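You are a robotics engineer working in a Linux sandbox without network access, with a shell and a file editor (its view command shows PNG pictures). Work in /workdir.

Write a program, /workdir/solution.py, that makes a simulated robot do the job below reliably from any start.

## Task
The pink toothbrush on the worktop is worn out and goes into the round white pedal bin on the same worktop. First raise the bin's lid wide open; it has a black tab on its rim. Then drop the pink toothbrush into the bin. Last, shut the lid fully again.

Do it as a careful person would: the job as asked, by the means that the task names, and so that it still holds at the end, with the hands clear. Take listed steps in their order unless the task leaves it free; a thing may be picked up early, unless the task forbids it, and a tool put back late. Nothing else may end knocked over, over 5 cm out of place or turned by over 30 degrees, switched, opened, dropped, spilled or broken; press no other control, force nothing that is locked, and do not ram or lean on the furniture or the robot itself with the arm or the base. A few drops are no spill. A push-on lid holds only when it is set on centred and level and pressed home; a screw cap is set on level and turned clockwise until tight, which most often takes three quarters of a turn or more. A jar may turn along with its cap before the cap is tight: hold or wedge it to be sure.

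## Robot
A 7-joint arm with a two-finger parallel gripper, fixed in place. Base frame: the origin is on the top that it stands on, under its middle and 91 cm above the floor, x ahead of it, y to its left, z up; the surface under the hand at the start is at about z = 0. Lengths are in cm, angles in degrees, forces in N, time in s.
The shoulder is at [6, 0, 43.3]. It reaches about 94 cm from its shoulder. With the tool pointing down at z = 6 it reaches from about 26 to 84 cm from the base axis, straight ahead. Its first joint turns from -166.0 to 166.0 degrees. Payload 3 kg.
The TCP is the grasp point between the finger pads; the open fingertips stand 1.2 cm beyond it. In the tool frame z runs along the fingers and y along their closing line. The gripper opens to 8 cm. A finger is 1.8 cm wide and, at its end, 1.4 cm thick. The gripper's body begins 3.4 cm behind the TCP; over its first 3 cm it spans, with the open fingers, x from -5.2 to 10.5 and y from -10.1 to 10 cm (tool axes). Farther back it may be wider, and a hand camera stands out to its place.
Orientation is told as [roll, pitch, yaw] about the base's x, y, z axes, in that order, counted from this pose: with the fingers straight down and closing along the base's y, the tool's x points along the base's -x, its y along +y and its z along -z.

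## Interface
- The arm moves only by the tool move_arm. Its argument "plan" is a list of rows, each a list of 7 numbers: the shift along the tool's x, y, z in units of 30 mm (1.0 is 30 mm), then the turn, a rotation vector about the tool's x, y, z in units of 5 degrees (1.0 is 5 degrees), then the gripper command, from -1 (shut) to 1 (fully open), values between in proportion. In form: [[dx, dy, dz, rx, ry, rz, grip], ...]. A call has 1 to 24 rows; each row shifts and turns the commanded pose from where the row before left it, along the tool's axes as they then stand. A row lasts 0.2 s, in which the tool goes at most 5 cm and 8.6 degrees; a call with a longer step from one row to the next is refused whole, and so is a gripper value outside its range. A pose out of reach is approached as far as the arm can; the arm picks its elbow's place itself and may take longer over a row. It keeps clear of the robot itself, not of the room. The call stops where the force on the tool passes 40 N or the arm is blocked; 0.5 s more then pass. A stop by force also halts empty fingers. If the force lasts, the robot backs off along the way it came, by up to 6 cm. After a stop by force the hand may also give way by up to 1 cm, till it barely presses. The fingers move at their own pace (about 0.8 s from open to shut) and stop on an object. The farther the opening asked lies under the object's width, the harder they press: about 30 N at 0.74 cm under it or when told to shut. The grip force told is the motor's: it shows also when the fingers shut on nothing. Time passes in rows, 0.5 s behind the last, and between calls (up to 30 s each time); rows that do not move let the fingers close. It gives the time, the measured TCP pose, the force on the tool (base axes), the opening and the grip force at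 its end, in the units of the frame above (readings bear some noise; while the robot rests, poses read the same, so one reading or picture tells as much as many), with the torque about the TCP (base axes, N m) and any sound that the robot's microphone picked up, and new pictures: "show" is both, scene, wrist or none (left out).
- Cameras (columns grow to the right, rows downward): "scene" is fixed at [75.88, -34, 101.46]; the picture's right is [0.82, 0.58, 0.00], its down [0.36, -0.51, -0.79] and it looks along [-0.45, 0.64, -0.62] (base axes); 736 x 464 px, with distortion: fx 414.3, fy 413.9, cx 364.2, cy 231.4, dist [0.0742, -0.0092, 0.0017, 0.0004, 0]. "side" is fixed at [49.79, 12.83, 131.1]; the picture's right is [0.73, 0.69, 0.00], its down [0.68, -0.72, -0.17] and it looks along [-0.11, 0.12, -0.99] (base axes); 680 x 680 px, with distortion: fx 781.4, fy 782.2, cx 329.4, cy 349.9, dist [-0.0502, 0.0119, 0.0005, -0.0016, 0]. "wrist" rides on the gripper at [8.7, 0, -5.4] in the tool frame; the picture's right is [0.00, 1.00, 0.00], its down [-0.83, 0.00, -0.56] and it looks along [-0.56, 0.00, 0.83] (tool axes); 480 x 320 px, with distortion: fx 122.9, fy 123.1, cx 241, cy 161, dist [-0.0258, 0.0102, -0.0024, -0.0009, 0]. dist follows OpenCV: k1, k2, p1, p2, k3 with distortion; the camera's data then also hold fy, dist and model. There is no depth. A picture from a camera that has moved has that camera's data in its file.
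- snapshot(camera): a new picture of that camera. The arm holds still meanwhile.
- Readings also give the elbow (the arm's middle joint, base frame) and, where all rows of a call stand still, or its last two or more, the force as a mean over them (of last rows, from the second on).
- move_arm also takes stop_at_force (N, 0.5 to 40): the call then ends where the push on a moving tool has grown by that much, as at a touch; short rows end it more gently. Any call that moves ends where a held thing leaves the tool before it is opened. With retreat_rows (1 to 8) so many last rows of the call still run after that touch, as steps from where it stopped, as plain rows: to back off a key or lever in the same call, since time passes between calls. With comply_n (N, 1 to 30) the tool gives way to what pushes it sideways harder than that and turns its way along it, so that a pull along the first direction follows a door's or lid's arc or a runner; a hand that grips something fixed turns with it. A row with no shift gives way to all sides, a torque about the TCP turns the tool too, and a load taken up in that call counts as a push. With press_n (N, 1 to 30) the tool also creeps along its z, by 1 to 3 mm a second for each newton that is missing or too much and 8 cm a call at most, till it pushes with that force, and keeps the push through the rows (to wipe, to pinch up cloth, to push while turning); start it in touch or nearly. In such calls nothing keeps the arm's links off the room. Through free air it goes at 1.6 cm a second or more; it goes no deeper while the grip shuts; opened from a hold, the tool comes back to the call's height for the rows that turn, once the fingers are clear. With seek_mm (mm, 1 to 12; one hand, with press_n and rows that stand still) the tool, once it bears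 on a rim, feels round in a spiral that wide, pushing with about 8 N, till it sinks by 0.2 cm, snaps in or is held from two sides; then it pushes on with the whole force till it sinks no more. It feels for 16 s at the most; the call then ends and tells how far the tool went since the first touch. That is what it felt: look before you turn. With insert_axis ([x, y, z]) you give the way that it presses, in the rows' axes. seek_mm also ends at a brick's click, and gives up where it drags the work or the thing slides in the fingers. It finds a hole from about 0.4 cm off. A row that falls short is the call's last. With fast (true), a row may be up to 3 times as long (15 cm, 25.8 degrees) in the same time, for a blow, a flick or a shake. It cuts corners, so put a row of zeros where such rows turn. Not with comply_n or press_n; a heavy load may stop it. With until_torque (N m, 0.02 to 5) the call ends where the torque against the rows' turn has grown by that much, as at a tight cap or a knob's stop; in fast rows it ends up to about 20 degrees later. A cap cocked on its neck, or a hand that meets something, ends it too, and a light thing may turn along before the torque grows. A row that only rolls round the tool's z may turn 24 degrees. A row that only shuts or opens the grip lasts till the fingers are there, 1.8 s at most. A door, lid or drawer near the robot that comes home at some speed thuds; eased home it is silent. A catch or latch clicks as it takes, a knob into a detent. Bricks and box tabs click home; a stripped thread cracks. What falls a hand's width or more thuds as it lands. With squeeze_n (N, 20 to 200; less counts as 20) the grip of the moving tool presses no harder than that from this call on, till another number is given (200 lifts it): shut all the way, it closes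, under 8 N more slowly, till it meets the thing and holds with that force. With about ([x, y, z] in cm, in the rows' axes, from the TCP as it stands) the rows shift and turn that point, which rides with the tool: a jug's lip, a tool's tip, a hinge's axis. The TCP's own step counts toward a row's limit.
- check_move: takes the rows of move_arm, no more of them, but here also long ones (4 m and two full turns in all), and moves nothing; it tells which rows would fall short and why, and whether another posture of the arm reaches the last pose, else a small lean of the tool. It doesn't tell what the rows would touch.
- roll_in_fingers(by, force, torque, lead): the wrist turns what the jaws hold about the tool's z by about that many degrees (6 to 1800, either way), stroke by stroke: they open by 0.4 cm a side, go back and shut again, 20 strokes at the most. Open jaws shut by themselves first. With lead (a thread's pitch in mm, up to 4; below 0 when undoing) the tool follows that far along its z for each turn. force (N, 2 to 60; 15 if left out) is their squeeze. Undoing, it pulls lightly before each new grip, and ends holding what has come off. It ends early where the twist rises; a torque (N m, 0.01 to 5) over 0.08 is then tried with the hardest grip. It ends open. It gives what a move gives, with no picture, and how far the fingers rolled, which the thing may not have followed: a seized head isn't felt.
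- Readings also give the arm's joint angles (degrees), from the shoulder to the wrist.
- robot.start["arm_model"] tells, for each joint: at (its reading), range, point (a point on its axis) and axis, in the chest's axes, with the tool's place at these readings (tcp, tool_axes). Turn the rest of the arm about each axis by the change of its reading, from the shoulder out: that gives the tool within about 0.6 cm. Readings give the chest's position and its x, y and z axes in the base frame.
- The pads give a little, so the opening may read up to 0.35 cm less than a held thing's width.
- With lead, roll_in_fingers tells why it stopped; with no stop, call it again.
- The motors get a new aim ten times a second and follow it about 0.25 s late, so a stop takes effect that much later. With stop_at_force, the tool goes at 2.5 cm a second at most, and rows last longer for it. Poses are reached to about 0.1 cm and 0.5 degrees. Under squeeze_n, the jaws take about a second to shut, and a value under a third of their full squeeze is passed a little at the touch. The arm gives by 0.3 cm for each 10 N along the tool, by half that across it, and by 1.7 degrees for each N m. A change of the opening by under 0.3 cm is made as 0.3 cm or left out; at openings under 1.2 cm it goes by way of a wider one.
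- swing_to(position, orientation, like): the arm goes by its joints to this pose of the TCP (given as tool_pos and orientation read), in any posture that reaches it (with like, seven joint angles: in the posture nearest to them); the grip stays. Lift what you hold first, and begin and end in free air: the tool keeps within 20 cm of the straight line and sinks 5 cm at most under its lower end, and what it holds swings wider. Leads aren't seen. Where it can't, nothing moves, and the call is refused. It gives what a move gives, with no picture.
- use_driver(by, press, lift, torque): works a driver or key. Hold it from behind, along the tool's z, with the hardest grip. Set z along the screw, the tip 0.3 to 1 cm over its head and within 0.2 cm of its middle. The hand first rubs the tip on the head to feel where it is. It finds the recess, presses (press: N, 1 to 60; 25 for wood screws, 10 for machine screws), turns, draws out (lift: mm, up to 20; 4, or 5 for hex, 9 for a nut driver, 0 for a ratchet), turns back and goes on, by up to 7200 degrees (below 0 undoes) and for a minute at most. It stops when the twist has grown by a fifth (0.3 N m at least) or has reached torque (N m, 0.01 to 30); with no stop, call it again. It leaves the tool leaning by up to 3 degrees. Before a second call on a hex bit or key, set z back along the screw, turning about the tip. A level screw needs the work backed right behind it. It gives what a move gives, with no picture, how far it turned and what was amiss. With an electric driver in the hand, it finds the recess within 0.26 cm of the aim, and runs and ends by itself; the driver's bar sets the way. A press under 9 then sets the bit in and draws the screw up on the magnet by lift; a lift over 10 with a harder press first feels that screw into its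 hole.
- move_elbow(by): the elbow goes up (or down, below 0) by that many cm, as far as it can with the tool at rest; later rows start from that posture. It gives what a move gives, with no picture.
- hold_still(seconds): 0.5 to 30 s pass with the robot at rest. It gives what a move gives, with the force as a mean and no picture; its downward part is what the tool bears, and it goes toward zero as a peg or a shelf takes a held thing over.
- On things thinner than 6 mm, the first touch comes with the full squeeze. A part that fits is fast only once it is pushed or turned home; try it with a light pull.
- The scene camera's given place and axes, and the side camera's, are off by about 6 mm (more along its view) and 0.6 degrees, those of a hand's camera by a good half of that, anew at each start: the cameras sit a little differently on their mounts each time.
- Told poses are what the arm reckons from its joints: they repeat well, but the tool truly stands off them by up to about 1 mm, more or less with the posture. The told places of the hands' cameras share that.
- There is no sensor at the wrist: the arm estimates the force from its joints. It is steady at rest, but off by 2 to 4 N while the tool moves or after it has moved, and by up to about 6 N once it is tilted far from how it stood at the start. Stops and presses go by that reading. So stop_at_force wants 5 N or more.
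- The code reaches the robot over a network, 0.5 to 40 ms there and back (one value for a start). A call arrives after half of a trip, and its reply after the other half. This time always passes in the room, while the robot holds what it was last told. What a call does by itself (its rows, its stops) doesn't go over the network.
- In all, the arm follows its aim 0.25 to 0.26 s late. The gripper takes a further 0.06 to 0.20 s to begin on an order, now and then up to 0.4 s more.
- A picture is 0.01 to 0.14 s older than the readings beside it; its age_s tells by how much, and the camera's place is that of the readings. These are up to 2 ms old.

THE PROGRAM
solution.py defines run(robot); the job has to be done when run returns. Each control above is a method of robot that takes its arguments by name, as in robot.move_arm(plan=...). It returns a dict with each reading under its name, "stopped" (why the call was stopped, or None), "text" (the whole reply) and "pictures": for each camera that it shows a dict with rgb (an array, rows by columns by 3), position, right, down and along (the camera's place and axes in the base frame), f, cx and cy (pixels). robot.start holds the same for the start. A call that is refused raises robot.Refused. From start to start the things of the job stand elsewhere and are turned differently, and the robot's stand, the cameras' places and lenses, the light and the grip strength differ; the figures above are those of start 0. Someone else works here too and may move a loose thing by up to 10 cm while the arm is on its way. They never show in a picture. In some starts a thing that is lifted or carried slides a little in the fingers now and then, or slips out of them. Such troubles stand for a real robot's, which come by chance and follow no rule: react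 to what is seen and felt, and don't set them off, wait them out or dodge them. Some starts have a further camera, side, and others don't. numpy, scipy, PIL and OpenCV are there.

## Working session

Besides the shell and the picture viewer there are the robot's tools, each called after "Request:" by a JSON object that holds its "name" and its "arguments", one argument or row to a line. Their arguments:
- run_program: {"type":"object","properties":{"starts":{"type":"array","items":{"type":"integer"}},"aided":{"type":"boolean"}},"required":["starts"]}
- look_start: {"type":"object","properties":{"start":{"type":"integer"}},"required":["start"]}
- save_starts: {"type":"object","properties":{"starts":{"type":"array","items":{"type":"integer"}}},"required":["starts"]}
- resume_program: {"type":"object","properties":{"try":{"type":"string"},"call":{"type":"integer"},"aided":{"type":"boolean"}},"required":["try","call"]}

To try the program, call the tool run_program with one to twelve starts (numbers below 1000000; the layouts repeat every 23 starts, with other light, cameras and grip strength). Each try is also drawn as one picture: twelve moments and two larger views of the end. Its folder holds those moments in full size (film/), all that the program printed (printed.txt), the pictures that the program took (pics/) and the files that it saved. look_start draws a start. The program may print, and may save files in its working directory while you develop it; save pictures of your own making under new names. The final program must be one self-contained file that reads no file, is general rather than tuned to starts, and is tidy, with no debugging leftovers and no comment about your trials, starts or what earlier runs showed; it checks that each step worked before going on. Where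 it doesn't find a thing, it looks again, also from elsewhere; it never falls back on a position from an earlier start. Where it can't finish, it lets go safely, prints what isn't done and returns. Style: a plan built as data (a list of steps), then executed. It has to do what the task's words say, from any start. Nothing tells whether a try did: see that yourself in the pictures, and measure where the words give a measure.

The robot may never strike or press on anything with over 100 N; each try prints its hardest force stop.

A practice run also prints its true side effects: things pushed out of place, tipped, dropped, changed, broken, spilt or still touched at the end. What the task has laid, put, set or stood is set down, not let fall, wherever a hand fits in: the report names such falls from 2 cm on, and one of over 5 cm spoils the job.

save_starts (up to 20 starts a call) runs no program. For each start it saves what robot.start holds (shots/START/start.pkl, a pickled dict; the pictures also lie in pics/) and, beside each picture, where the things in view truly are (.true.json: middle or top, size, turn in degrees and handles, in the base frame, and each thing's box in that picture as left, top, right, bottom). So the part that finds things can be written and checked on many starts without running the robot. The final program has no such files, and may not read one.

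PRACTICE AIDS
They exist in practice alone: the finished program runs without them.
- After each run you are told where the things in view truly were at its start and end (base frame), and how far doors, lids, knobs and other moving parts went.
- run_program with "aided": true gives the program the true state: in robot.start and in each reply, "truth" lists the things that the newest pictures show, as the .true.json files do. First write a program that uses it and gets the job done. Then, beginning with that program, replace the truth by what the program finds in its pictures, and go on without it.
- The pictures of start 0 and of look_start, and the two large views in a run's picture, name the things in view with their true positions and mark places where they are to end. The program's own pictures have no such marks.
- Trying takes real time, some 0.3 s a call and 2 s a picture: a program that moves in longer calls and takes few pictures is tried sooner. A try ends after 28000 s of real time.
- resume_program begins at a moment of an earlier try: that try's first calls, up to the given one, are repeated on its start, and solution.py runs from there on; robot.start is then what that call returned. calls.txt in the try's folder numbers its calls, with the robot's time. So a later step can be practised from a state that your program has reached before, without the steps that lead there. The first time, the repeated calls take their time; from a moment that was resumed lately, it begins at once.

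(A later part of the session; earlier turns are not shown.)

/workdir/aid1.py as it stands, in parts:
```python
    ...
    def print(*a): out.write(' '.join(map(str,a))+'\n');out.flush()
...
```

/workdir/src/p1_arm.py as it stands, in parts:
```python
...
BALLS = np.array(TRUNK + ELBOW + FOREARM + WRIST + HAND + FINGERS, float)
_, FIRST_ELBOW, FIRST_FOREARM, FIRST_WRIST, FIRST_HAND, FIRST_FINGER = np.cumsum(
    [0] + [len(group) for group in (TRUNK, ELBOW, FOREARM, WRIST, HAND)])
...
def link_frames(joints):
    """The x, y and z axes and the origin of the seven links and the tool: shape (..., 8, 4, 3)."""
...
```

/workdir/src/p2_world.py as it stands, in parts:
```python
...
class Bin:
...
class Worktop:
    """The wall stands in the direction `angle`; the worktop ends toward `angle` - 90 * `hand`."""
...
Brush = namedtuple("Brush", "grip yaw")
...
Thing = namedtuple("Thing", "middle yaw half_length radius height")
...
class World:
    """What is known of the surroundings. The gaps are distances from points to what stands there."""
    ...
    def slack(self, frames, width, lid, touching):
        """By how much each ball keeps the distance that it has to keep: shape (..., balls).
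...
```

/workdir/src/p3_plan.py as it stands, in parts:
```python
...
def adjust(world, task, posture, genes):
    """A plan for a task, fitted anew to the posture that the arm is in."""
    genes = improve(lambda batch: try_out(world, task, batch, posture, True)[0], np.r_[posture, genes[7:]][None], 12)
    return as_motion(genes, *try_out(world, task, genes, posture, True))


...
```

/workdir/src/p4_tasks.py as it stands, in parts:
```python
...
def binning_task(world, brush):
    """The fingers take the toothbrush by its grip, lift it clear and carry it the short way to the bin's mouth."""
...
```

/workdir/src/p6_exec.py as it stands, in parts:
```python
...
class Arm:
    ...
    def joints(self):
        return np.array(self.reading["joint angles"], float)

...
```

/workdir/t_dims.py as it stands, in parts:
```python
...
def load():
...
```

```bash
cd /workdir && cat src/p3_plan.py src/p4_tasks.py src/p6_exec.py
```

```text
# ---------------------------------------------------------------- planning

# A pose of the tool on a route, with the fingers' opening and the lid's angle there.
Stop = namedtuple("Stop", "position rotation width lid touching", defaults=(False,))
# route(position, rotation, settings) gives stops and faults for a first pose and some free settings;
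# a search begins with the tool at `anchor`, in one of `rotations`, and with settings between `low` and `high`.
Task = namedtuple("Task", "route anchor low high rotations", defaults=((), (), None))
Motion = namedtuple("Motion", "stops joints genes slack cost")

RANDOM = np.random.default_rng(0)
EASY_POSTURE = np.array([0, 0, 0, 120, 0, 65, -45])
LEAST_SLACK = -0.25


def crowding(slack, comfort):
    return 0.25 * excess(-slack, -comfort) / comfort ** 0.5 + 2.0 * excess(-slack)


def joint_strain(joints):
    return excess(abs(joints - (JOINT_LOW + JOINT_HIGH) / 2), (JOINT_HIGH - JOINT_LOW) / 2 - 12)


def flat(parts):
    return np.concatenate([np.reshape(part, (len(part), -1)) for part in parts], 1)


def improve(faults_of, genes, rounds):
    """Damped least squares on several guesses at once; returns them with the best first."""
    size = genes.shape[1]
    damping = np.full(len(genes), 1e-3)
    faults = faults_of(genes)
    for done in range(1, rounds + 1):
        count = len(genes)
        nudged = faults_of((genes[:, None] + 0.05 * np.eye(size)).reshape(-1, size)).reshape(count, size, -1)
        slopes = (nudged - faults[:, None]) / 0.05
        dampings = damping[:, None] * np.array([0.2, 1.0, 6.0, 40.0])
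        gram = (slopes @ slopes.swapaxes(1, 2))[:, None] + dampings[..., None, None] * np.eye(size)
        tries = genes[:, None] - np.linalg.solve(gram, (slopes @ faults[..., None])[:, None])[..., 0]
        outcomes = faults_of(tries.reshape(-1, size)).reshape(count, 4, -1)
        best = np.arange(count), (outcomes ** 2).sum(-1).argmin(1)
        better = (outcomes[best] ** 2).sum(-1) < (faults ** 2).sum(-1)
        genes = np.where(better[:, None], tries[best], genes)
        faults = np.where(better[:, None], outcomes[best], faults)
        damping = np.where(better, np.maximum(dampings[best], 1e-5), 100 * damping)
        keep = np.argsort((faults ** 2).sum(-1))[:count if done % 4 else (count + 1) // 2]
        genes, faults, damping = genes[keep], faults[keep], damping[keep]
    return genes


def follow(world, joints, stops, faults, comfort):
    """Lets a batch of arms follow their stops; gives the faults, the postures and the least slack."""
    stops = [Stop(*stop[:2], *(np.broadcast_to(v, len(joints)) for v in stop[2:])) for stop in stops]
    path = [joints]
    for stop in stops:
        path.append(reach(path[-1], stop.position, stop.rotation))
    steps, path = np.diff(np.stack(path, 1), axis=1), np.stack(path[1:], 1)
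    route = Stop(*(np.stack(values, 1) for values in zip(*stops)))
    frames = link_frames(path)
    slack = world.slack(frames, *route[2:])
    hard = flat([2 * pose_error(frames, *route[:2]), 0.15 * joint_strain(path),
                 0.4 * excess(5.0, agility(frames)), *faults])
    soft = [0.01 * steps, 0.05 * excess(abs(steps), 22), 0.01 * excess(abs(path[..., 1]), 55), crowding(slack, comfort)]
    return flat([hard, *soft]), stops, path, np.minimum(slack.min((1, 2)), 1.0 - abs(hard).max(1))


def as_motion(genes, faults, stops, path, slack):
    return Motion([Stop(*(v[0] for v in stop)) for stop in stops], path[0], genes[0], slack[0], (faults ** 2).sum())


def try_out(world, task, genes, posture, bound):
    """Follows a task's route; genes are seven joint angles that give its first pose, then its settings.

    A `bound` arm has to get to that pose from `posture`; a free one is only drawn toward it.
    """
    joints, settings = genes[:, :7], genes[:, 7:]
    stops, faults = task.route(*tool_pose(link_frames(joints)), settings)
    beyond = excess(abs(settings - np.add(task.low, task.high) / 2), np.subtract(task.high, task.low) / 2)
    faults, stops, path, slack = follow(world, np.tile(posture, (len(genes), 1)) if bound else joints, stops,
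                                        [0.3 * beyond, *faults], 2.5)
    return flat([faults, 0.0025 * (path[:, 0] - posture), 0.002 * (path[:, -1] - EASY_POSTURE)]), stops, path, slack


def adjust(world, task, posture, genes):
    """A plan for a task, fitted anew to the posture that the arm is in."""
    genes = improve(lambda batch: try_out(world, task, batch, posture, True)[0], np.r_[posture, genes[7:]][None], 12)
    return as_motion(genes, *try_out(world, task, genes, posture, True))


def search(world, task, posture, effort):
    """Some good ways to do a task, each in a posture of its own, the best first."""
    def faults_of(batch):
        return try_out(world, task, batch, posture, False)[0]

    count = 800 * effort
    joints = RANDOM.uniform(JOINT_LOW, JOINT_HIGH, (count, 7)) * 0.8 + 0.2 * EASY_POSTURE
    joints[::2, :4] = posture[:4] + RANDOM.normal(0, 25, (count // 2, 4))
    rotations = None if task.rotations is None else RANDOM.choice(task.rotations, count)
    settings = RANDOM.uniform(task.low, task.high, (count, len(task.low)))
    settings += RANDOM.uniform(0, 1, (count, 1)) * (np.add(task.low, task.high) / 2 - settings)
    genes = np.c_[reach(joints, task.anchor, rotations, gains=[1.0] * 10), settings]
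    found = []
    for guess in improve(faults_of, genes[np.argsort((faults_of(genes) ** 2).sum(1))[:24 * effort]], 15)[:, None]:
        motion = as_motion(guess, *try_out(world, task, guess, posture, False))
        if motion.slack > LEAST_SLACK and all(abs(motion.joints[0] - m.joints[0]).max() > 25 for m in found):
            found.append(motion)
    return found


def plan_transit(world, start, goal, width, effort):
    """A free way to the tool pose of `goal` that also brings the arm as near to that posture as it can."""
    count = int(np.clip(abs(goal - start).max() / 22, 2, 7)) + effort

    def outcome(vias, count=count):
        ends = np.ones((len(vias), 1, 1))
        knots = np.concatenate([start * ends, vias.reshape(-1, 2, 7), goal * ends], 1)
        guide = np.linspace(knots[:, :-1], knots[:, 1:], count + 1, axis=2)[:, :, 1:].reshape(len(vias), -1, 7)
        positions, rotations = tool_pose(link_frames(guide.swapaxes(0, 1)))
        stops = [Stop(*pose, width, world.bin.lid) for pose in zip(positions, rotations)]
        faults, stops, path, slack = follow(world, knots[:, 0], stops, [], 4.5)
        return flat([faults, 0.07 * (path[:, -1] - goal), 0.002 * np.diff(knots, axis=1)]), stops, path, slack

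    def faults_of(vias):
        return outcome(vias)[0]

    straight = np.linspace(start, goal, 4)[1:3].reshape(1, 14)
    vias = np.r_[straight, straight + RANDOM.normal(0, 18 * effort, (120 * effort, 14))]
    vias = improve(faults_of, vias[np.argsort((faults_of(vias) ** 2).sum(1))[:4 * effort]], 12)[:1]
    return as_motion(vias, *outcome(vias, 3 * count))


def plan_task(world, task, posture, width):
    """The way from this posture to where a task begins, and the task's own motion from there."""
    stuck = min(world.slack(link_frames(posture), width, world.bin.lid, False).min(), 0.0)
    plans = []
    for effort in (1, 2, 3):
        for ideal in search(world, task, posture, effort)[:3]:
            way = plan_transit(world, posture, ideal.joints[0], width, effort)
            motion = adjust(world, task, way.joints[-1], ideal.genes)
            slack = min(way.slack - stuck, motion.slack)
            if slack > LEAST_SLACK:
                plans.append((motion.cost + 2 * excess(0.5, slack), way, motion))
            if slack > 0.3 and motion.cost < ideal.cost + 0.3:
                return min(plans, key=lambda plan: plan[0])[1:]
        if plans and effort > 1:
            return min(plans, key=lambda plan: plan[0])[1:]
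    raise NoRoom("there is no room for the hand")


# ---------------------------------------------------------------- what the hand has to do

PICK_OPENING = 3.6


def tip_on_lid(bin_, angle, rotation, finger, width, out, aside, gap):
    """Where the TCP stands when a fingertip reaches in to `out` from the hinge, `gap` off the tab.

    `finger` is the side of the tool's y axis that it is on, or 0 for both tips together;
    the gap is under the tab when it is below 0, else over it.
    """
    axes = bin_.lid_axes(angle)
    extent = abs(axes @ rotation) @ [0.9, 0.7 if np.any(finger) else 1.4, 0.9]
    over = np.where(gap < 0, LID_UNDERSIDE - extent[:, 2], TAB_TOP + extent[:, 2]) + gap
    tip = bin_.hinge + np.stack([out + extent[:, 0], aside, over], -1) @ axes
    return tip - rotation[..., 1] * np.reshape(finger * (width / 2 + 0.7), (-1, 1)) - 0.3 * rotation[..., 2]


def turning(bin_, first, settings, share):
    """The tool's rotation part way along a route: a steady turn and one that comes and goes."""
    return turned((settings[:, :3] * share + settings[:, 3:6] * 4 * share * (1 - share)) @ bin_.axes) @ first


def backed_off(stop, distance, touching=False):
    return stop._replace(position=stop.position - distance * stop.rotation[..., 2], touching=touching)


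def under_tab(angle):
    """How close to the hinge a lifting fingertip reaches; near the rim it stays outside the bin."""
    return np.interp(angle, (8, 22), (25.3, 24.7))


def widest_opening(world):
    """The lid's widest angle; where the wall is in its way, the bin may be nudged a little for it."""
    radii = np.linspace(0, BIN_RADIUS, 6)[:, None, None]
    outline = radii * heading(np.arange(0.0, 360.0, 10.0)) + dome(radii) * UP + [BIN_RADIUS, 0, 0]
    for angle in np.arange(91.0, 82.0, -1.0):
        nudge = (world.bin.on_lid(outline, angle) @ world.top.axes[1]).max() - world.top.wall
        if nudge < np.interp(angle, (84, 87, 88), (4.0, 3.5, 1.0)):
            break
    return angle


def opening_task(bin_, final):
    """Shut fingertips go under the tab, lift it along its arc and draw back."""
    def route(_, first, settings):
        def lifting(angle, gap=-0.01, touching=True):
            share = (angle - bin_.lid) / (final - bin_.lid)
            rotation = turning(bin_, first, settings, share)
            aside = 0.1 * settings[:, 6] * (1 - 0.6 * share)
            position = tip_on_lid(bin_, angle, rotation, 0, 0.0, under_tab(angle), aside, gap)
            return Stop(position, rotation, 0.0, angle, touching)

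        entry = lifting(bin_.lid, -1.1)
        arc = [lifting(bin_.lid + share * (final - bin_.lid)) for share in (0.033, 0.1, *np.linspace(0.25, 1, 7))]
        rising = [-stop.rotation[..., 2] @ bin_.lid_axes(stop.lid)[2] for stop in arc]
        stops = [backed_off(entry, 6.0), backed_off(entry, 2.5, True), entry, *arc, lifting(final, -7.0, False)]
        return stops, [0.012 * settings[:, 6], *(4 * excess(rise, 0.5) for rise in rising)]

    return Task(route, bin_.on_lid([TAB_END + 3, 0, 0], bin_.lid),
                (-70, -90, -70, -25, -25, -25, -26), (70, 70, 70, 25, 25, 25, 26))


def closing_task(bin_):
    """The open fingers straddle the tab: the rear one tips the lid, the front one lets it down."""
    start = bin_.lid
    pulls = np.linspace(start, min(start, 58.0), 4)[1:]

    def route(_, first, settings):
        width = np.clip(0.1 * settings[:, 8], 4.0, FULL_OPENING)
        rear = np.sign(first[..., 1] @ bin_.lid_axes(start)[2])

        def pose(angle, finger, out, gap):
            share = 1 - angle / start
            rotation = turning(bin_, first, settings, share)
            aside = 0.1 * (settings[:, 6] * (1 - share) + settings[:, 7] * share)
            position = tip_on_lid(bin_, angle, rotation, finger, width, out, aside, gap)
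            return Stop(position, rotation, width, angle, True)

        entry = pose(start, rear, TAB_END - 1.45, 0.1 * settings[:, 9])
        stops, faults = [backed_off(entry, 6.5), backed_off(entry, 2.0, True), entry], [0.012 * settings[:, 6:8]]
        for angle in pulls:
            stop = pose(angle, rear, TAB_END - 1.6, 0.1 * settings[:, 9])
            tip = stop.position - stop.rotation[..., 1] * (rear * (width / 2 + 0.7))[:, None]
            ahead, aside, up = ((tip + 0.3 * stop.rotation[..., 2] - bin_.hinge) @ bin_.axes.T).T
            out = np.hypot(ahead, up)
            resting = np.degrees(np.arctan2(up, ahead) + 1.25 / out)
            stops += [stop, stop._replace(lid=np.maximum(resting, angle - 4 * excess(80, angle)))]
            depth = np.maximum(BIN_RADIUS - np.hypot(out - BIN_RADIUS, aside),
                               np.minimum(TAB_END - out, TAB_HALF_WIDTH - abs(aside)))
            faults += [excess(1.1, depth), 0.3 * excess(resting, angle - 3)]
        lowering = [pose(angle, -rear, under_tab(angle) + 0.1, -0.01) for angle in (36.0, 22.0, 9.0, 3.0)]
        faults += [4 * excess(-stop.rotation[..., 2] @ bin_.lid_axes(stop.lid)[2], 0.5) for stop in lowering]
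        leaving = pose(0.0, -rear, under_tab(0.0) + 0.2, -0.9)
        return [*stops, *lowering, leaving, backed_off(leaving, 2.5, True), backed_off(leaving, 6.0)], faults

    return Task(route, bin_.on_lid([TAB_END + 3, 0, -4], start),
                (-70, -20, -70, -25, -25, -25, -24, -26, 45, 8), (70, 110, 70, 25, 25, 25, 24, 26, 80, 18))


def along_brush(brush, offsets):
    """Points on the lying toothbrush, counted from the middle of its pink grip toward its head."""
    return brush.grip + np.multiply.outer(offsets, heading(brush.yaw))


def level(settings):
    return np.c_[settings, np.zeros(len(settings))]


def binning_task(world, brush):
    """The fingers take the toothbrush by its grip, lift it clear and carry it the short way to the bin's mouth."""
    lengthwise = heading(brush.yaw)
    offsets = np.linspace(-BRUSH_BUTT, BRUSH_HEAD, 7)

    def route(_, first, settings):
        hold, sideways, detour, miss, dip, turn = np.split(settings, [1, 3, 6, 8, 9], axis=1)
        height = 0.04 + abs(first[:, 2]) @ [0.9, PICK_OPENING / 2 + 1.4, 1.2]
        spot = along_brush(brush, 0.1 * hold[:, 0])
        down = Stop(spot * [1, 1, 0] + height[:, None] * UP, first, PICK_OPENING, world.bin.lid, True)
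        squared = np.cross(first[..., 1], UP)
        squared *= (np.sign(squared @ lengthwise) / length(squared))[:, None]
        load = ((spot - down.position)[:, None] + (offsets - 0.1 * hold)[..., None] * squared[:, None]) @ first

        def rotation_at(share):
            return turned(share * turn[:, :1] * UP) @ first @ turned(share * level(turn[:, 1:]))

        carry = [down._replace(position=down.position + shift, width=1.4)
                 for shift in (2.5 * UP, 3.5 * UP + 0.2 * level(sideways), 9 * UP + 0.2 * level(sideways))]
        ends = load[:, [0, -1]] @ rotation_at(1.0).swapaxes(1, 2)
        mouth = world.bin.centre + 0.1 * level(miss) - ends.mean(1) * [1, 1, 0]
        over = mouth + (BIN_HEIGHT + 5 - ends[..., 2].min(1, keepdims=True)) * UP
        begin = carry[-1].position
        bend = (0.8 * begin + 0.2 * over) * [1, 1, 0] + 55 * UP + 0.3 * detour
        for share in np.linspace(0, 1, 10)[1:]:
            position = (1 - share) ** 2 * begin + 2 * share * (1 - share) * bend + share ** 2 * over
            carry.append(Stop(position, rotation_at(share), 1.4, world.bin.lid))
        carry.append(carry[-1]._replace(position=over - 0.1 * dip * UP, width=PICK_OPENING))
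        carried = np.stack([stop.position[:, None] + load @ stop.rotation.swapaxes(1, 2) for stop in carry], 1)
        margins = np.r_[0.8, 1.5, np.full(len(carry) - 3, 3.5), 2.0][:, None]
        skew, roll, pitch = first[..., 1] @ lengthwise, first[:, 2, 1], first[:, 2, 0]
        faults = [2 * skew, 20 * excess(abs(skew), 0.25), 6 * roll, 60 * excess(abs(roll), 0.04),
                  1.3 * pitch, 15 * excess(abs(pitch), 0.4), 5 * excess(first[:, 2, 2]),
                  0.015 * hold, 0.006 * sideways, 0.005 * detour, 0.008 * miss, 0.004 * (dip - 50), 0.002 * turn,
                  0.3 * excess(margins, world.gap(carried, hollow=True)),
                  0.03 * excess(15, world.top.inside(carried[:, 3:-3, 3]))]
        return [backed_off(down, 9.0), backed_off(down, 5.0), backed_off(down, 2.5, True), down, *carry], faults

    astride = [turned(yaw * UP) @ TOOL_DOWN @ turned([0, pitch, 0])
               for yaw in (brush.yaw, brush.yaw + 180) for pitch in (-18, 0, 18)]
    return Task(route, brush.grip + 8 * UP, (-26, -50, -50, -50, -50, -30, -25, -25, 0, -130, -45, -60),
                (11, 50, 50, 50, 50, 30, 25, 25, 70, 130, 45, 60), np.array(astride))


def dragging_task(world, brush):
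    """Shut fingertips bear lightly on the toothbrush and draw it out to where there is room to grip it."""
    def route(_, rotation, settings):
        height = BRUSH_THICKNESS + abs(rotation[:, 2]) @ [0.9, 0.7, 1.2]
        corner = np.clip(4 * rotation[:, 2, :1], -0.9, 0.9) * rotation[..., 0] - 1.2 * rotation[..., 2]
        spot = (along_brush(brush, 0.1 * settings[:, 0]) + corner) * [1, 1, 0]
        down = Stop(spot + height[:, None] * UP, rotation, 0.0, world.bin.lid, True)
        pull = 0.2 * level(settings[:, 1:])
        drawn = [down._replace(position=down.position + share * pull) for share in (0.33, 0.67, 1.0)]
        lying = along_brush(brush, np.linspace(-BRUSH_BUTT, BRUSH_HEAD, 5)) + pull[:, None]
        faults = [0.08 * excess(15, world.gap(brush.grip + pull + 8 * UP)), 0.2 * excess(3, world.gap(lying)),
                  0.15 * excess(4, world.top.inside(lying)), 0.7 * rotation[:, 2, 0], 1.5 * rotation[:, 2, 1],
                  0.2 * excess(5, length(pull)), 0.005 * (settings - [25, 0, 0])]
        return [backed_off(down, 8.0), backed_off(down, 2.5, True), backed_off(down, 0.4, True), down, *drawn,
                backed_off(drawn[-1], 2.0, True), backed_off(drawn[-1], 8.0)], faults

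    return Task(route, brush.grip + 6 * UP, (-48, -50, -50), (90, 50, 50))


def looking_task(world, target, eye, width):
    """The hand camera stands near `eye` and has `target` in the part of its picture that is free."""
    def route(position, rotation, _):
        camera = position + rotation @ CAMERA_AT
        sight = ((target - camera)[:, None] @ rotation @ CAMERA_AXES.T)[:, 0]
        faults = [0.06 * (camera - eye), 2.5 * (sight / length(sight)[:, None] - [0.0, -0.3, 0.95])]
        stop = Stop(position, rotation, width, world.bin.lid)
        return [stop], [fault / np.hypot(1, 1.2 * fault) for fault in faults]

    return Task(route, eye + 10 * (target - eye) / length(target - eye))


# ---------------------------------------------------------------- driving the robot

def pose_of(reading):
    rotation = Rotation.from_euler("xyz", reading["orientation"], degrees=True).as_matrix() @ TOOL_DOWN
    return np.array(reading["tool_pos"], float), rotation


class Arm:
    """The robot's controls in terms of postures and stops; it keeps the newest reading."""

    def __init__(self, robot):
        self.robot, self.reading = robot, robot.start
        self.grip = min(robot.start["gripper_width"] / 4 - 1, 1.0)

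    @property
    def joints(self):
        return np.array(self.reading["joint angles"], float)

    @property
    def width(self):
        return self.reading["gripper_width"]

    def call(self, control, **arguments):
        try:
            self.reading = getattr(self.robot, control)(**arguments)
        except self.robot.Refused as refusal:
            raise Trouble(f"the robot refused a move ({refusal})") from refusal
        if self.reading["stopped"]:
            raise Trouble(f"a move was stopped ({self.reading['stopped']})")

    def set_opening(self, width):
        self.grip = float(np.clip(width / 4 - 1, -1, 1))
        self.call("move_arm", plan=[[0, 0, 0, 0, 0, 0, self.grip]])

    def rows_through(self, stops, step):
        position, rotation = pose_of(self.reading)
        rows = []
        for stop in stops:
            shift = stop.position - position
            turn = Rotation.from_matrix(rotation.T @ stop.rotation).as_rotvec(degrees=True)
            count = int(np.ceil(max(length(shift) / step, length(turn) / min(3 * step, 8)) - 0.01))
            for _ in range(count):
                rows.append([*(shift @ rotation / 3 / count).tolist(), *(turn / 5 / count).tolist(), self.grip])
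                position, rotation = position + shift / count, rotation @ turned(turn / count)
        return rows

    def glide(self, stops, step=1.5, **guards):
        """Moves the tool straight from stop to stop, `step` cm a row."""
        rows = self.rows_through(stops, step)
        for first in range(0, len(rows), 24):
            self.call("move_arm", plan=rows[first:first + 24], **guards)
        if length(pose_of(self.reading)[0] - stops[-1].position) > 1.0:
            raise Trouble("the hand fell short of its aim")

    def travel(self, way):
        """Follows a planned way through free air; tells whether the arm kept to the planned postures."""
        for first in range(0, len(way.stops), 4):
            self.glide(way.stops[first:first + 4], 3.5)
            if abs(self.joints - way.joints[first:first + 4][-1]).max() > 15:
                return False
        return True

    def back_through(self, stops):
        """Takes the hand from wherever it is among these stops back through them to the first."""
        nearest = np.argmin([length(stop.position - pose_of(self.reading)[0]) for stop in stops])
        self.glide(stops[:max(nearest, 1)][::-1], 1.0)

    @contextmanager
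    def way_out(self, stops):
        """Backs the hand out through these stops in case of trouble."""
        try:
            yield
        except Trouble:
            self.back_through(stops)
            raise
```

```bash
cd /workdir && cat dbg.py dev.py build.py; ls runs/016_start102 runs/016_start102/film | head -40; sed -n 1,5p runs/016_start102/calls.txt
```

```text
import pickle,time,builtins,traceback
_run=run
def run(robot):
    out=open('out.txt','w');T0=time.time();G=globals()
    def log(*a): out.write('%4.0f '%(time.time()-T0)+' '.join(map(str,a))+'\n');out.flush()
    G['print']=lambda *a:(log('PRINT',*a),builtins.print(*a))
    np.set_printoptions(precision=1,suppress=True,linewidth=200)
    SHOTS=[];J=[]
    def wrap(owner,name,after):
        f=G[name] if owner is None else getattr(owner,name)
        def g(*a,**k):
            t=time.time()
            try: r=f(*a,**k)
            except Trouble as e:
                if name in('plan_task','call'): log(name,'RAISED',e,'%.0fs'%(time.time()-t))
                raise
            after(r,*a,**k);return r
        G.__setitem__(name,g) if owner is None else setattr(owner,name,g)
    fb=lambda b:'None' if b is None else '(%.1f %.1f %.1f %.1f)'%astuple(b)
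    wrap(Job,'__init__',lambda r,j,*a:J.append(j))
    def snap(r,j,cam):
        SHOTS.append(dict(cam=cam,reading=r,error=j.camera_errors[cam],world=j.world and (astuple(j.world.top),astuple(j.world.bin),[tuple(c) for c in j.world.clutter])))
    wrap(Job,'snapshot',snap)
    wrap(None,'plan_task',lambda r,w,task,*a:log('plan',task.route.__qualname__.split('_task')[0],'way %.2f slack %.2f cost %.2f'%(r[0].slack,r[1].slack,r[1].cost),r[1].joints[0].round(),r[1].genes[7:].round()))
    wrap(Job,'refitted',lambda r,*a:log('  refit slack %.2f cost %.2f'%(r.slack,r.cost)))
    wrap(Arm,'travel',lambda r,arm,way:r or log('  TRAVEL OFF'))
    wrap(Job,'track_bin',lambda r,j:log('track',len(SHOTS)-1,fb(j.world.bin),'like %.2f'%likeness([r],j.world.bin),len(j.bin_views)))
    wrap(None,'find_bin',lambda r,v:log('find_bin',fb(r)))
    wrap(None,'find_worktop',lambda r,*a:log('top %.0f'%r[0],np.array(astuple(r[1]))))
    wrap(None,'find_clutter',lambda r,*a:log('clutter',[np.r_[c.middle[:2],c.height].round().tolist() for c in r],J[0].camera_errors))
    wrap(None,'sight_brush',lambda r,*a:log('  sight',len(SHOTS)-1,r and (r.brush.grip[:2],'%.0f pink %.2f head %.3f d %.0f'%(r.brush.yaw%360,*r[1:]))))
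    wrap(None,'lies_in_bin',lambda r,*a:log('inbin',r))
    wrap(None,'widest_opening',lambda r,*a:log('final',r))
    def called(_,arm,c,**k):
        r=arm.reading;h=[x for x in r['text'].split('\n') if 'heard' in x]
        if h or length(np.array(r['contact_force']))>9 or (len(k.get('plan',[]))==1 and not any(k['plan'][0][:6])): log('     ',h,r['contact_force'],'w',r['gripper_width'],r['tool_pos'],'t',r['clock'])
    wrap(Arm,'call',called)
    try: _run(robot)
    except Exception: log(traceback.format_exc());raise
    finally:
        log('clock',J[0].arm.reading['clock']);pickle.dump(SHOTS,open('shots.pkl','wb'))
import os
os.environ['OMP_NUM_THREADS']=os.environ['OPENBLAS_NUM_THREADS']='1'
import sys,time,pickle,json,glob,build,lib
exec(compile(build.text(),'sol','exec'))
np.set_printoptions(precision=1,suppress=True,linewidth=200)
WN={0:90,6:90,21:90,2:0,7:0,8:0,20:0,22:0,10:135}
WD=[21.6,15,16.2,15.3,18.4,15,14.7,22.4,13.3,15,31,24,16.7,16.3,13.9,27,18.7,15.5,19.6,18.7,20.2,17.8,14.5]
def true_world(i):
    s,T=lib.load(i);b=T['pedal bin'];L=i%23
    bn=Bin(b['centre'][0],b['centre'][1],b['yaw']-90.)
    a=WN.get(L,45);w=bn.centre@heading(a)+WD[L];w=round((w-29.7)/5)*5+29.7
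    top=Worktop(a,1,w-62,bn.centre@heading(a-90)+14)
    return s,T,World(top,bn)
def tb(T):
    b=T['pedal bin'];return Bin(b['centre'][0],b['centre'][1],b['yaw']-90.,T['pedal bin lid']['now'])
def berr(b,t):
    d=np.array(astuple(b))-astuple(t);d[2]=(d[2]+180)%360-180;return d
def tbrush(T):
    t=T['toothbrush'];h=np.array(t['handles'][0]);d=np.array(t['centre'])-h;return Brush(h+.3*d/length(d),np.degrees(np.arctan2(d[1],d[0])))
def hand_view(pic,reading,e):
    return View(dict(pic,position=pic['position']+pose_of(reading)[1]@e),reading)
def start_views(s,cams=('wrist','scene')):
    e=camera_error(View(s['pictures']['wrist'],s),s)
    return [hand_view(s['pictures'][c],s,e) if c=='wrist' else View(s['pictures'][c],s) for c in cams],e
RUNS=[f'012_start{i}' for i in (1,2,3,5,6,8,13,17,20,22)]+[f'015_start{i}' for i in (9,10,13,14,20)]+['011_start19']
def overlay(v,b=None,z=2,gain=1.2):
    im=cv2.resize(np.clip(v.rgb[:,:,::-1]*gain,0,255).astype(np.uint8),None,fx=z,fy=z,interpolation=cv2.INTER_CUBIC)
    if b is not None:
        for d,c in zip(bin_outline(v,b)[::-1],((0,255,0),(0,0,255))):
            cv2.drawContours(im,cv2.findContours((cv2.resize(d.astype(np.float32),None,fx=z,fy=z)>.5).astype(np.uint8),1,1)[0],-1,c,1)
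    return im
def logs(run):
    s,T=lib.load(int(run.split('start')[1]));V,e=start_views(s);L=pickle.load(open(f'runs/{run}/log.pkl','rb'))
    return s,T,V,[(x['tag'],hand_view(x['pics']['wrist'],x['reading'],e),x['truth'],x) for x in L if 'wrist' in x['pics']]
def camera_error(v,s): return hand_camera_error([s])
import sys,glob
def text(extra=()):
    return ''.join(open(f).read() for f in sorted(glob.glob('/workdir/src/p*.py')))+''.join(open(f).read() for f in extra)
if __name__=='__main__':
    open('/workdir/solution.py','w').write(text(sys.argv[1:]))
runs/016_start102:
calls.txt
film
film.png
out.txt
pics
printed.txt
shots.pkl
solution.py

runs/016_start102/film:
00_0s.png
01_50s.png
02_100s.png
03_143s.png
04_200s.png
05_270s.png
06_371s.png
07_469s.png
08_565s.png
09_604s.png
10_687s.png
11_774s.png
1 9.7 s move_arm
2 9.7 s snapshot
3 21.1 s move_arm
4 22.4 s move_arm
5 23.7 s move_arm
```

View /workdir/runs/016_start102/film.png

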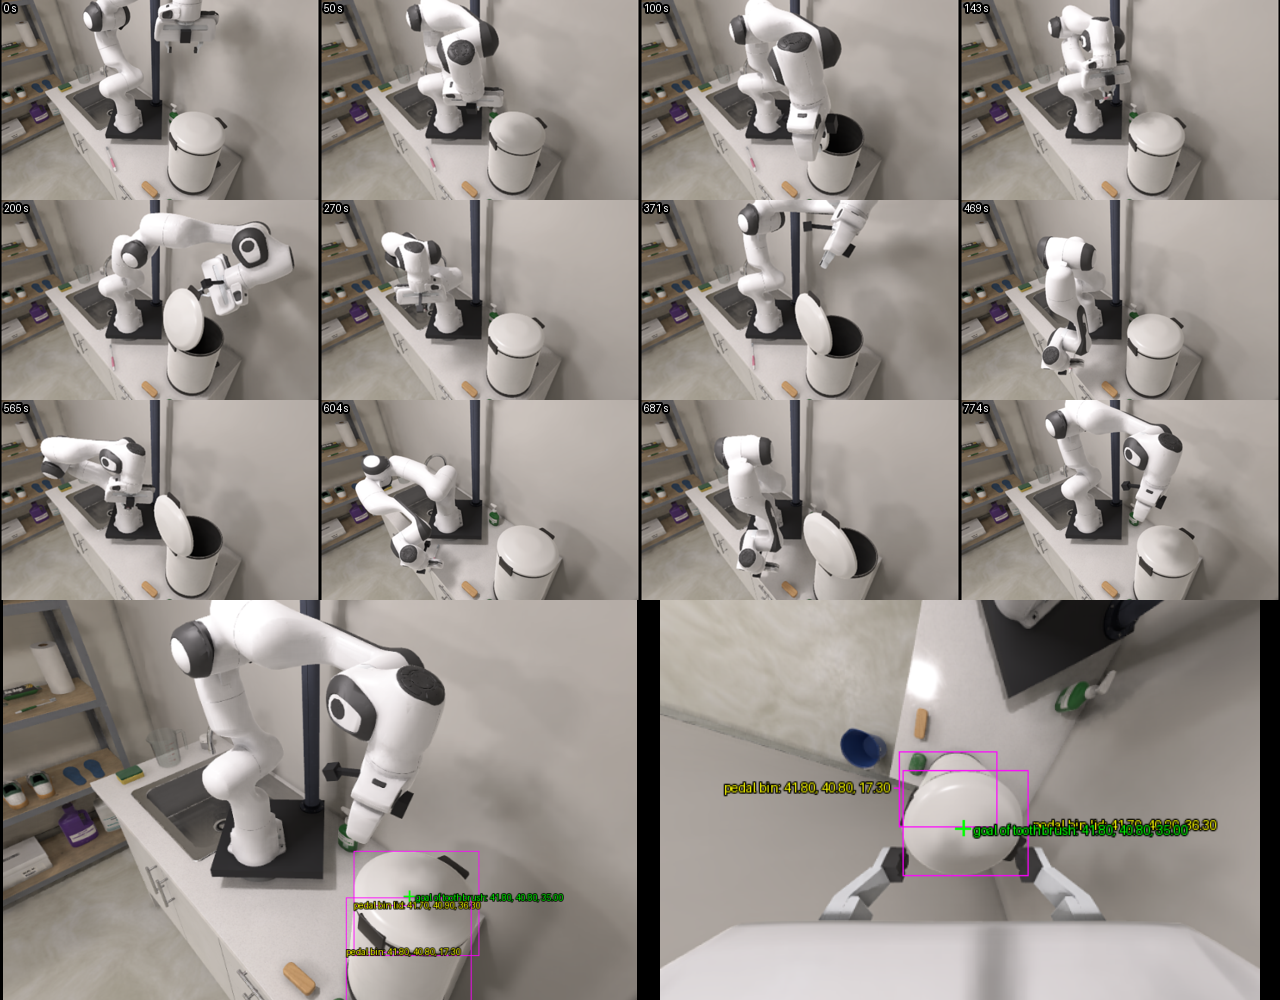

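```bash
cd /workdir && sed -n 50,90p runs/016_start102/calls.txt; cat runs/016_start102/printed.txt; cat runs/016_start100/out.txt
```

```text
50 112.2 s move_arm
51 112.2 s snapshot
52 114.2 s move_arm
53 114.2 s snapshot
54 116.3 s move_arm
55 117.9 s move_arm
56 121.8 s move_arm
57 127.1 s move_arm
58 132.4 s move_arm
59 133.5 s move_arm
60 133.5 s snapshot
61 133.9 s snapshot
62 133.9 s snapshot
63 143.5 s move_arm
64 148.8 s move_arm
65 154.1 s move_arm
66 159.4 s move_arm
67 161.9 s move_arm
68 163.0 s move_arm
69 165.0 s hold_still
70 167.5 s move_arm
71 167.5 s snapshot
72 167.9 s snapshot
73 168.1 s snapshot
74 168.2 s snapshot
75 169.4 s move_arm
76 172.6 s move_arm
77 173.9 s move_arm
78 175.3 s move_arm
79 176.8 s move_arm
80 179.0 s move_arm
81 181.1 s move_arm
82 183.2 s move_arm
83 184.9 s move_arm
84 186.2 s move_arm
85 187.5 s move_arm
86 188.8 s move_arm
87 189.5 s move_arm
88 189.5 s snapshot
89 194.4 s move_arm
90 199.8 s move_arm
find the bin and the worktop: the bin is not to be seen
drop the toothbrush into the bin: the bin no longer stands open where it stood
drop the toothbrush into the bin: the bin no longer stands open where it stood
drop the toothbrush into the bin: a move was stopped (stopped in row 8: the held thing left the tool; the commanded pose is now the measured one)
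drop the toothbrush into the bin: the bin no longer stands open where it stood
drop the toothbrush into the bin: the bin no longer stands open where it stood
Done: the toothbrush is in the bin and the lid is shut.
   6 find_bin (36.8 -47.5 245.7 0.0)
   8 top 124 [  0.2   1.  -12.5  65.2]
   9 plan looking way 1.00 slack 0.99 cost 0.03 [-77. -35.  -1. 133.  -9.  86. -55.] []
  16 find_bin (36.7 -47.5 245.2 0.0)
  24 top 177 [  0.2   1.  -12.5  65.2]
  25 clutter [[8.0, -56.0, 4.0], [39.0, -17.0, 19.0], [6.0, -42.0, 4.0]] {'scene': array([-0.2,  0.1, -0. ]), 'wrist': array([-0.2,  0.2,  0.3]), 'side': array([0. , 0.1, 0.5])}
  25   sight 0 (array([ 10.6, -21.9]), '99 pink 0.21 head 0.036 d 62')
  25 final 84.0
  27       [] [-1.1, 0.2, -0.9] w 0.0 [9.72, -35.0, 55.52] t 26.5
  29 plan opening way 1.00 slack 0.96 cost 0.15 [-98.  57.   9.  69.  65. 110. -10.] [  3. -43.  29.   4.   1.  -2.  -3.]
  35 track 1 (37.1 -47.3 245.2 0.0) like 0.80 3
  36   refit slack 0.97 cost 0.15
  48 track 4 (34.0 -47.0 249.1 85.1) like 0.83 1
  50   sight 5 (array([ 10.4, -21.8]), '99 pink 0.25 head 0.086 d 126')
  51   sight 6 None
  51   sight 7 None
  52       [] [0.7, -1.8, -0.6] w 3.61 [37.12, -46.68, 60.34] t 65.3
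  55 plan binning way 0.99 slack 0.55 cost 0.64 [-77.  18.  -2. 162.   7.  20.  -2.] [-15. -11. -38. -11. -20. -20.  -3.  -3.  41.  12. -31. -23.]
  61   sight 8 (array([ 10.9, -21.7]), '98 pink 0.31 head 0.096 d 17')
  62   refit slack 0.55 cost 0.64
  63   sight 9 (array([ 10.9, -21.9]), '98 pink 0.33 head 0.157 d 12')
  63   refit slack 0.56 cost 0.65
  64       [] [-0.5, 0.2, -0.4] w 1.38 [11.08, -23.43, 1.52] t 89.0
  70 track 10 (33.6 -46.9 248.1 84.9) like 0.63 2
  72       ['heard: thud'] [0.5, -0.4, -0.3] w 3.59 [33.2, -51.94, 40.85] t 103.3
  73 plan looking way 1.00 slack 0.93 cost 0.05 [-58.  27. -11.  67.  11. 105.   3.] []
  78 track 11 (33.6 -46.8 247.4 84.7) like 0.73 3
  78 inbin True
  81 plan closing way 1.00 slack 0.96 cost 0.45 [-89.  -2.  33.  82.  10. 109. -13.] [ 30.  78. -35.  -1.  -1.   8.   1.  -2.  45.  13.]
  87 track 12 (34.0 -46.8 249.6 84.5) like 0.90 3
  87   refit slack 0.96 cost 0.48
  87       [] [0.2, -0.1, -0.4] w 4.49 [36.53, -38.46, 67.63] t 136.7
  98 track 15 (34.6 -46.9 250.7 0.1) like 0.80 1
  99 plan looking way 1.00 slack 0.99 cost 0.04 [-89. -24.   1. 123.   3.  93. -15.] []
 103 PRINT Done: the toothbrush is in the bin and the lid is shut.
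 103 clock 168.3
```

```bash
cd /workdir && cat > t_carry.py <<'E'
from dev import *
S=pickle.load(open('runs/016_start102/shots.pkl','rb'))
def world_of(s):
    t,b,c=s['world'];return World(Worktop(*t),Bin(*b),[Thing(*x) for x in c])
s=S[10];w=world_of(s);q=np.array(s['reading']['joint angles'])
br=Brush(np.array([27.7,-6.9,.45]),209.)
task=binning_task(w,br)
m=adjust(w,task,q,np.r_[q,[-26.,50,-19,-45,-50,30,-25,-5,50,7,6,-60]])
print(m.slack,m.cost,m.genes)
for st,j in zip(m.stops,m.joints): print(st.position,j,w.slack(link_frames(j),st.width,w.bin.lid,st.touching).min().round(2))
print('actual',S[11]['reading']['joint angles'],S[11]['reading']['tool_pos'])
for k in range(6,len(m.stops)-1):
  for f in np.linspace(0,1,6)[:-1]:
    j=m.joints[k]*(1-f)+m.joints[k+1]*f;sl=w.slack(link_frames(j),1.4,w.bin.lid,False)
    print(k,round(f,1),sl.min().round(2),BALLS[FIRST_ELBOW+sl.argmin()])
E
python t_carry.py; cat t_seq2.py
```

```text
0.0024765970589191166 3.907095466701291 [ 10.4  33.9 -15.4 156.7   0.9  13.7 -25.1 -26.1  50.1 -18.7 -40.8 -50.1  30.2 -25.2  -2.3  49.1   3.5   5.4 -60.3]
[33.6 -4.6  9.8] [ 17.9  21.2 -20.  158.5  -1.   25.  -21.3] 8.06
[32.  -5.1  6.1] [ 14.5  28.9 -16.2 158.2   2.   17.5 -23.5] 4.6
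[31.  -5.3  3.9] [ 12.2  34.  -13.9 157.5   3.1  13.  -24.3] 5.15
[30.  -5.6  1.6] [ 10.   39.1 -12.  156.5   3.7   8.8 -24.7] 2.87
[30.  -5.6  4.1] [ 12.1  33.5 -14.4 159.2   3.1  11.8 -24.7] 5.37
[40.  -9.4  5.1] [  9.7  35.1 -17.3 143.3   1.4  25.8 -28. ] 6.37
[40.  -9.4 10.6] [ 13.1  24.8 -21.8 147.   -1.9  32.4 -26.7] 10.14
[37.2 -9.9 21.7] [ 17.6  -4.3 -32.9 158.7 -17.6  41.7 -20.4] 10.5
[34.8 -8.9 31.2] [ 14.2 -32.  -31.  163.4 -25.4  57.7 -16. ] 10.27
[32.9 -6.5 39.2] [ 13.2 -51.3 -24.5 163.9 -22.1  70.5 -14.8] 7.13
[31.5 -2.6 45.5] [ 15.6 -62.8 -17.5 162.1 -16.   77.7 -11.3] 7.6
[30.6  2.8 50.3] [ 19.8 -68.3  -9.7 159.9  -9.4  79.1  -5.5] 6.15
[30.2  9.6 53.6] [ 24.5 -68.5  -1.  158.   -3.3  75.    2. ] 3.36
[30.2 17.8 55.2] [ 28.1 -63.6   9.  155.9   1.8  65.9  10.4] 0.7
[30.7 27.5 55.3] [ 28.4 -53.5  20.8 151.9   4.3  53.3  20. ] 0.0
[31.8 38.6 53.8] [ 21.  -39.3  36.6 144.    0.9  39.9  32.5] 1.87
[31.8 38.6 48.9] [ 19.6 -37.4  40.1 149.3   0.3  32.6  35.3] 1.22
actual [17.4, -41.4, 39.6, 144.0, 5.5, 40.7, 27.9] [31.73, 38.35, 53.82]
6 0.0 9.08 [ 7.   0.  -0.7  0.3  0.9]
6 0.2 10.29 [  7.    0.    6.  -11.5   2. ]
6 0.4 10.34 [  7.    0.    6.  -11.5   2. ]
6 0.6 10.4 [  7.    0.    6.  -11.5   2. ]
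6 0.8 10.45 [  7.    0.    6.  -11.5   2. ]
7 0.0 10.5 [  7.    0.    6.  -11.5   2. ]
7 0.2 10.53 [  7.    0.    6.  -11.5   2. ]
7 0.4 10.54 [  7.    0.    6.  -11.5   2. ]
7 0.6 10.54 [  7.    0.    6.  -11.5   2. ]
7 0.8 10.54 [  7.    0.    6.  -11.5   2. ]
8 0.0 10.27 [ 2.  0.  0. -8.  6.]
8 0.2 9.63 [2.  8.2 5.8 0.  6.3]
8 0.4 8.74 [2.  8.2 5.8 0.  6.3]
8 0.6 8.03 [2.  8.2 5.8 0.  6.3]
8 0.8 7.5 [2.  8.2 5.8 0.  6.3]
9 0.0 7.13 [2.  8.2 5.8 0.  6.3]
9 0.2 7.09 [2.  8.2 5.8 0.  6.3]
9 0.4 7.13 [2.  8.2 5.8 0.  6.3]
9 0.6 7.24 [2.  8.2 5.8 0.  6.3]
9 0.8 7.42 [2.  8.2 5.8 0.  6.3]
10 0.0 7.6 [ 7.   9.6  0.  -6.7  1.9]
10 0.2 7.42 [ 2.  0.  0. -8.  6.]
10 0.4 7.09 [ 2.  0.  0. -8.  6.]
10 0.6 6.77 [ 2.  0.  0. -8.  6.]
10 0.8 6.45 [ 2.  0.  0. -8.  6.]
11 0.0 6.15 [ 2.  0.  0. -8.  6.]
11 0.2 6.25 [ 2.  0.  0. -8.  6.]
11 0.4 5.4 [ 7.   0.   9.  -4.6  1.4]
11 0.6 4.5 [ 7.   0.   9.  -4.6  1.4]
11 0.8 3.79 [ 7.   0.   9.  -4.6  1.4]
12 0.0 3.36 [ 7.   0.   9.  -4.6  1.4]
12 0.2 2.75 [ 7.   0.   9.  -4.6  1.4]
12 0.4 2.42 [ 7.   0.   9.  -4.6  1.4]
12 0.6 2.21 [ 7.   0.   8.  -5.5  2.2]
12 0.8 2.17 [ 7.   0.   5.3 -5.5  2.2]
13 0.0 0.7 [7.  0.  0.7 0.3 0.9]
13 0.2 -1.05 [7.  0.  0.7 0.3 0.9]
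13 0.4 -1.74 [7.  0.  0.7 0.3 0.9]
13 0.6 -1.97 [ 7.   0.  -0.7  0.3  0.9]
13 0.8 -1.2 [ 7.   0.  -0.9 -1.1  1. ]
14 0.0 0.0 [ 7.   0.  -5.3 -5.5  2.2]
14 0.2 -0.6 [ 7.   0.  -5.3 -5.5  2.2]
14 0.4 -1.12 [ 7.   0.  -9.  -4.6  1.4]
14 0.6 -1.68 [ 7.   0.  -9.  -4.6  1.4]
14 0.8 0.26 [ 7.   0.  -9.  -4.6  1.4]
15 0.0 1.87 [2.  8.2 5.8 0.  6.3]
15 0.2 1.74 [2.  8.2 5.8 0.  6.3]
15 0.4 1.6 [2.  8.2 5.8 0.  6.3]
15 0.6 1.47 [2.  8.2 5.8 0.  6.3]
15 0.8 1.34 [2.  8.2 5.8 0.  6.3]
from dev import *
for i in map(int,sys.argv[1:]):
    s,T,w=true_world(i);q=np.array(s['joint angles']);T0=time.time()
    t=T['toothbrush'];h=np.array(t['handles'][0]);d=np.array(t['centre'])-h;br=Brush(h,np.degrees(np.arctan2(d[1],d[0])))
    out=f'{i}:';spot=lambda *a:np.array(a)@w.top.axes;al=w.bin.centre@w.top.axes[0]
    def do(name,task,width,end=-1):
        global q,out
        t=time.time()
        try: way,m=plan_task(w,task,q,width)
        except NoRoom: out+=f' {name} FAIL({time.time()-t:.0f}s)';return
        q=m.joints[end];out+=f' {name} {way.slack:.1f}/{m.slack:.1f}/{m.cost:.1f}';return m
    do('sv',looking_task(w,spot(al-12,w.top.front+25,0),spot(al-16,w.top.front+18,62),8),8)
    do('open',opening_task(w.bin,90.),0);w.bin=replace(w.bin,lid=88.)
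    m=do('pick',binning_task(w,br),3.6,-2)
    if m: out+=' '+str(m.genes[7:].round().astype(int).tolist()).replace(' ','')
    else: do('drag',dragging_task(w,br),0)
    print(out,'%.0fs'%(time.time()-T0),flush=True)
```

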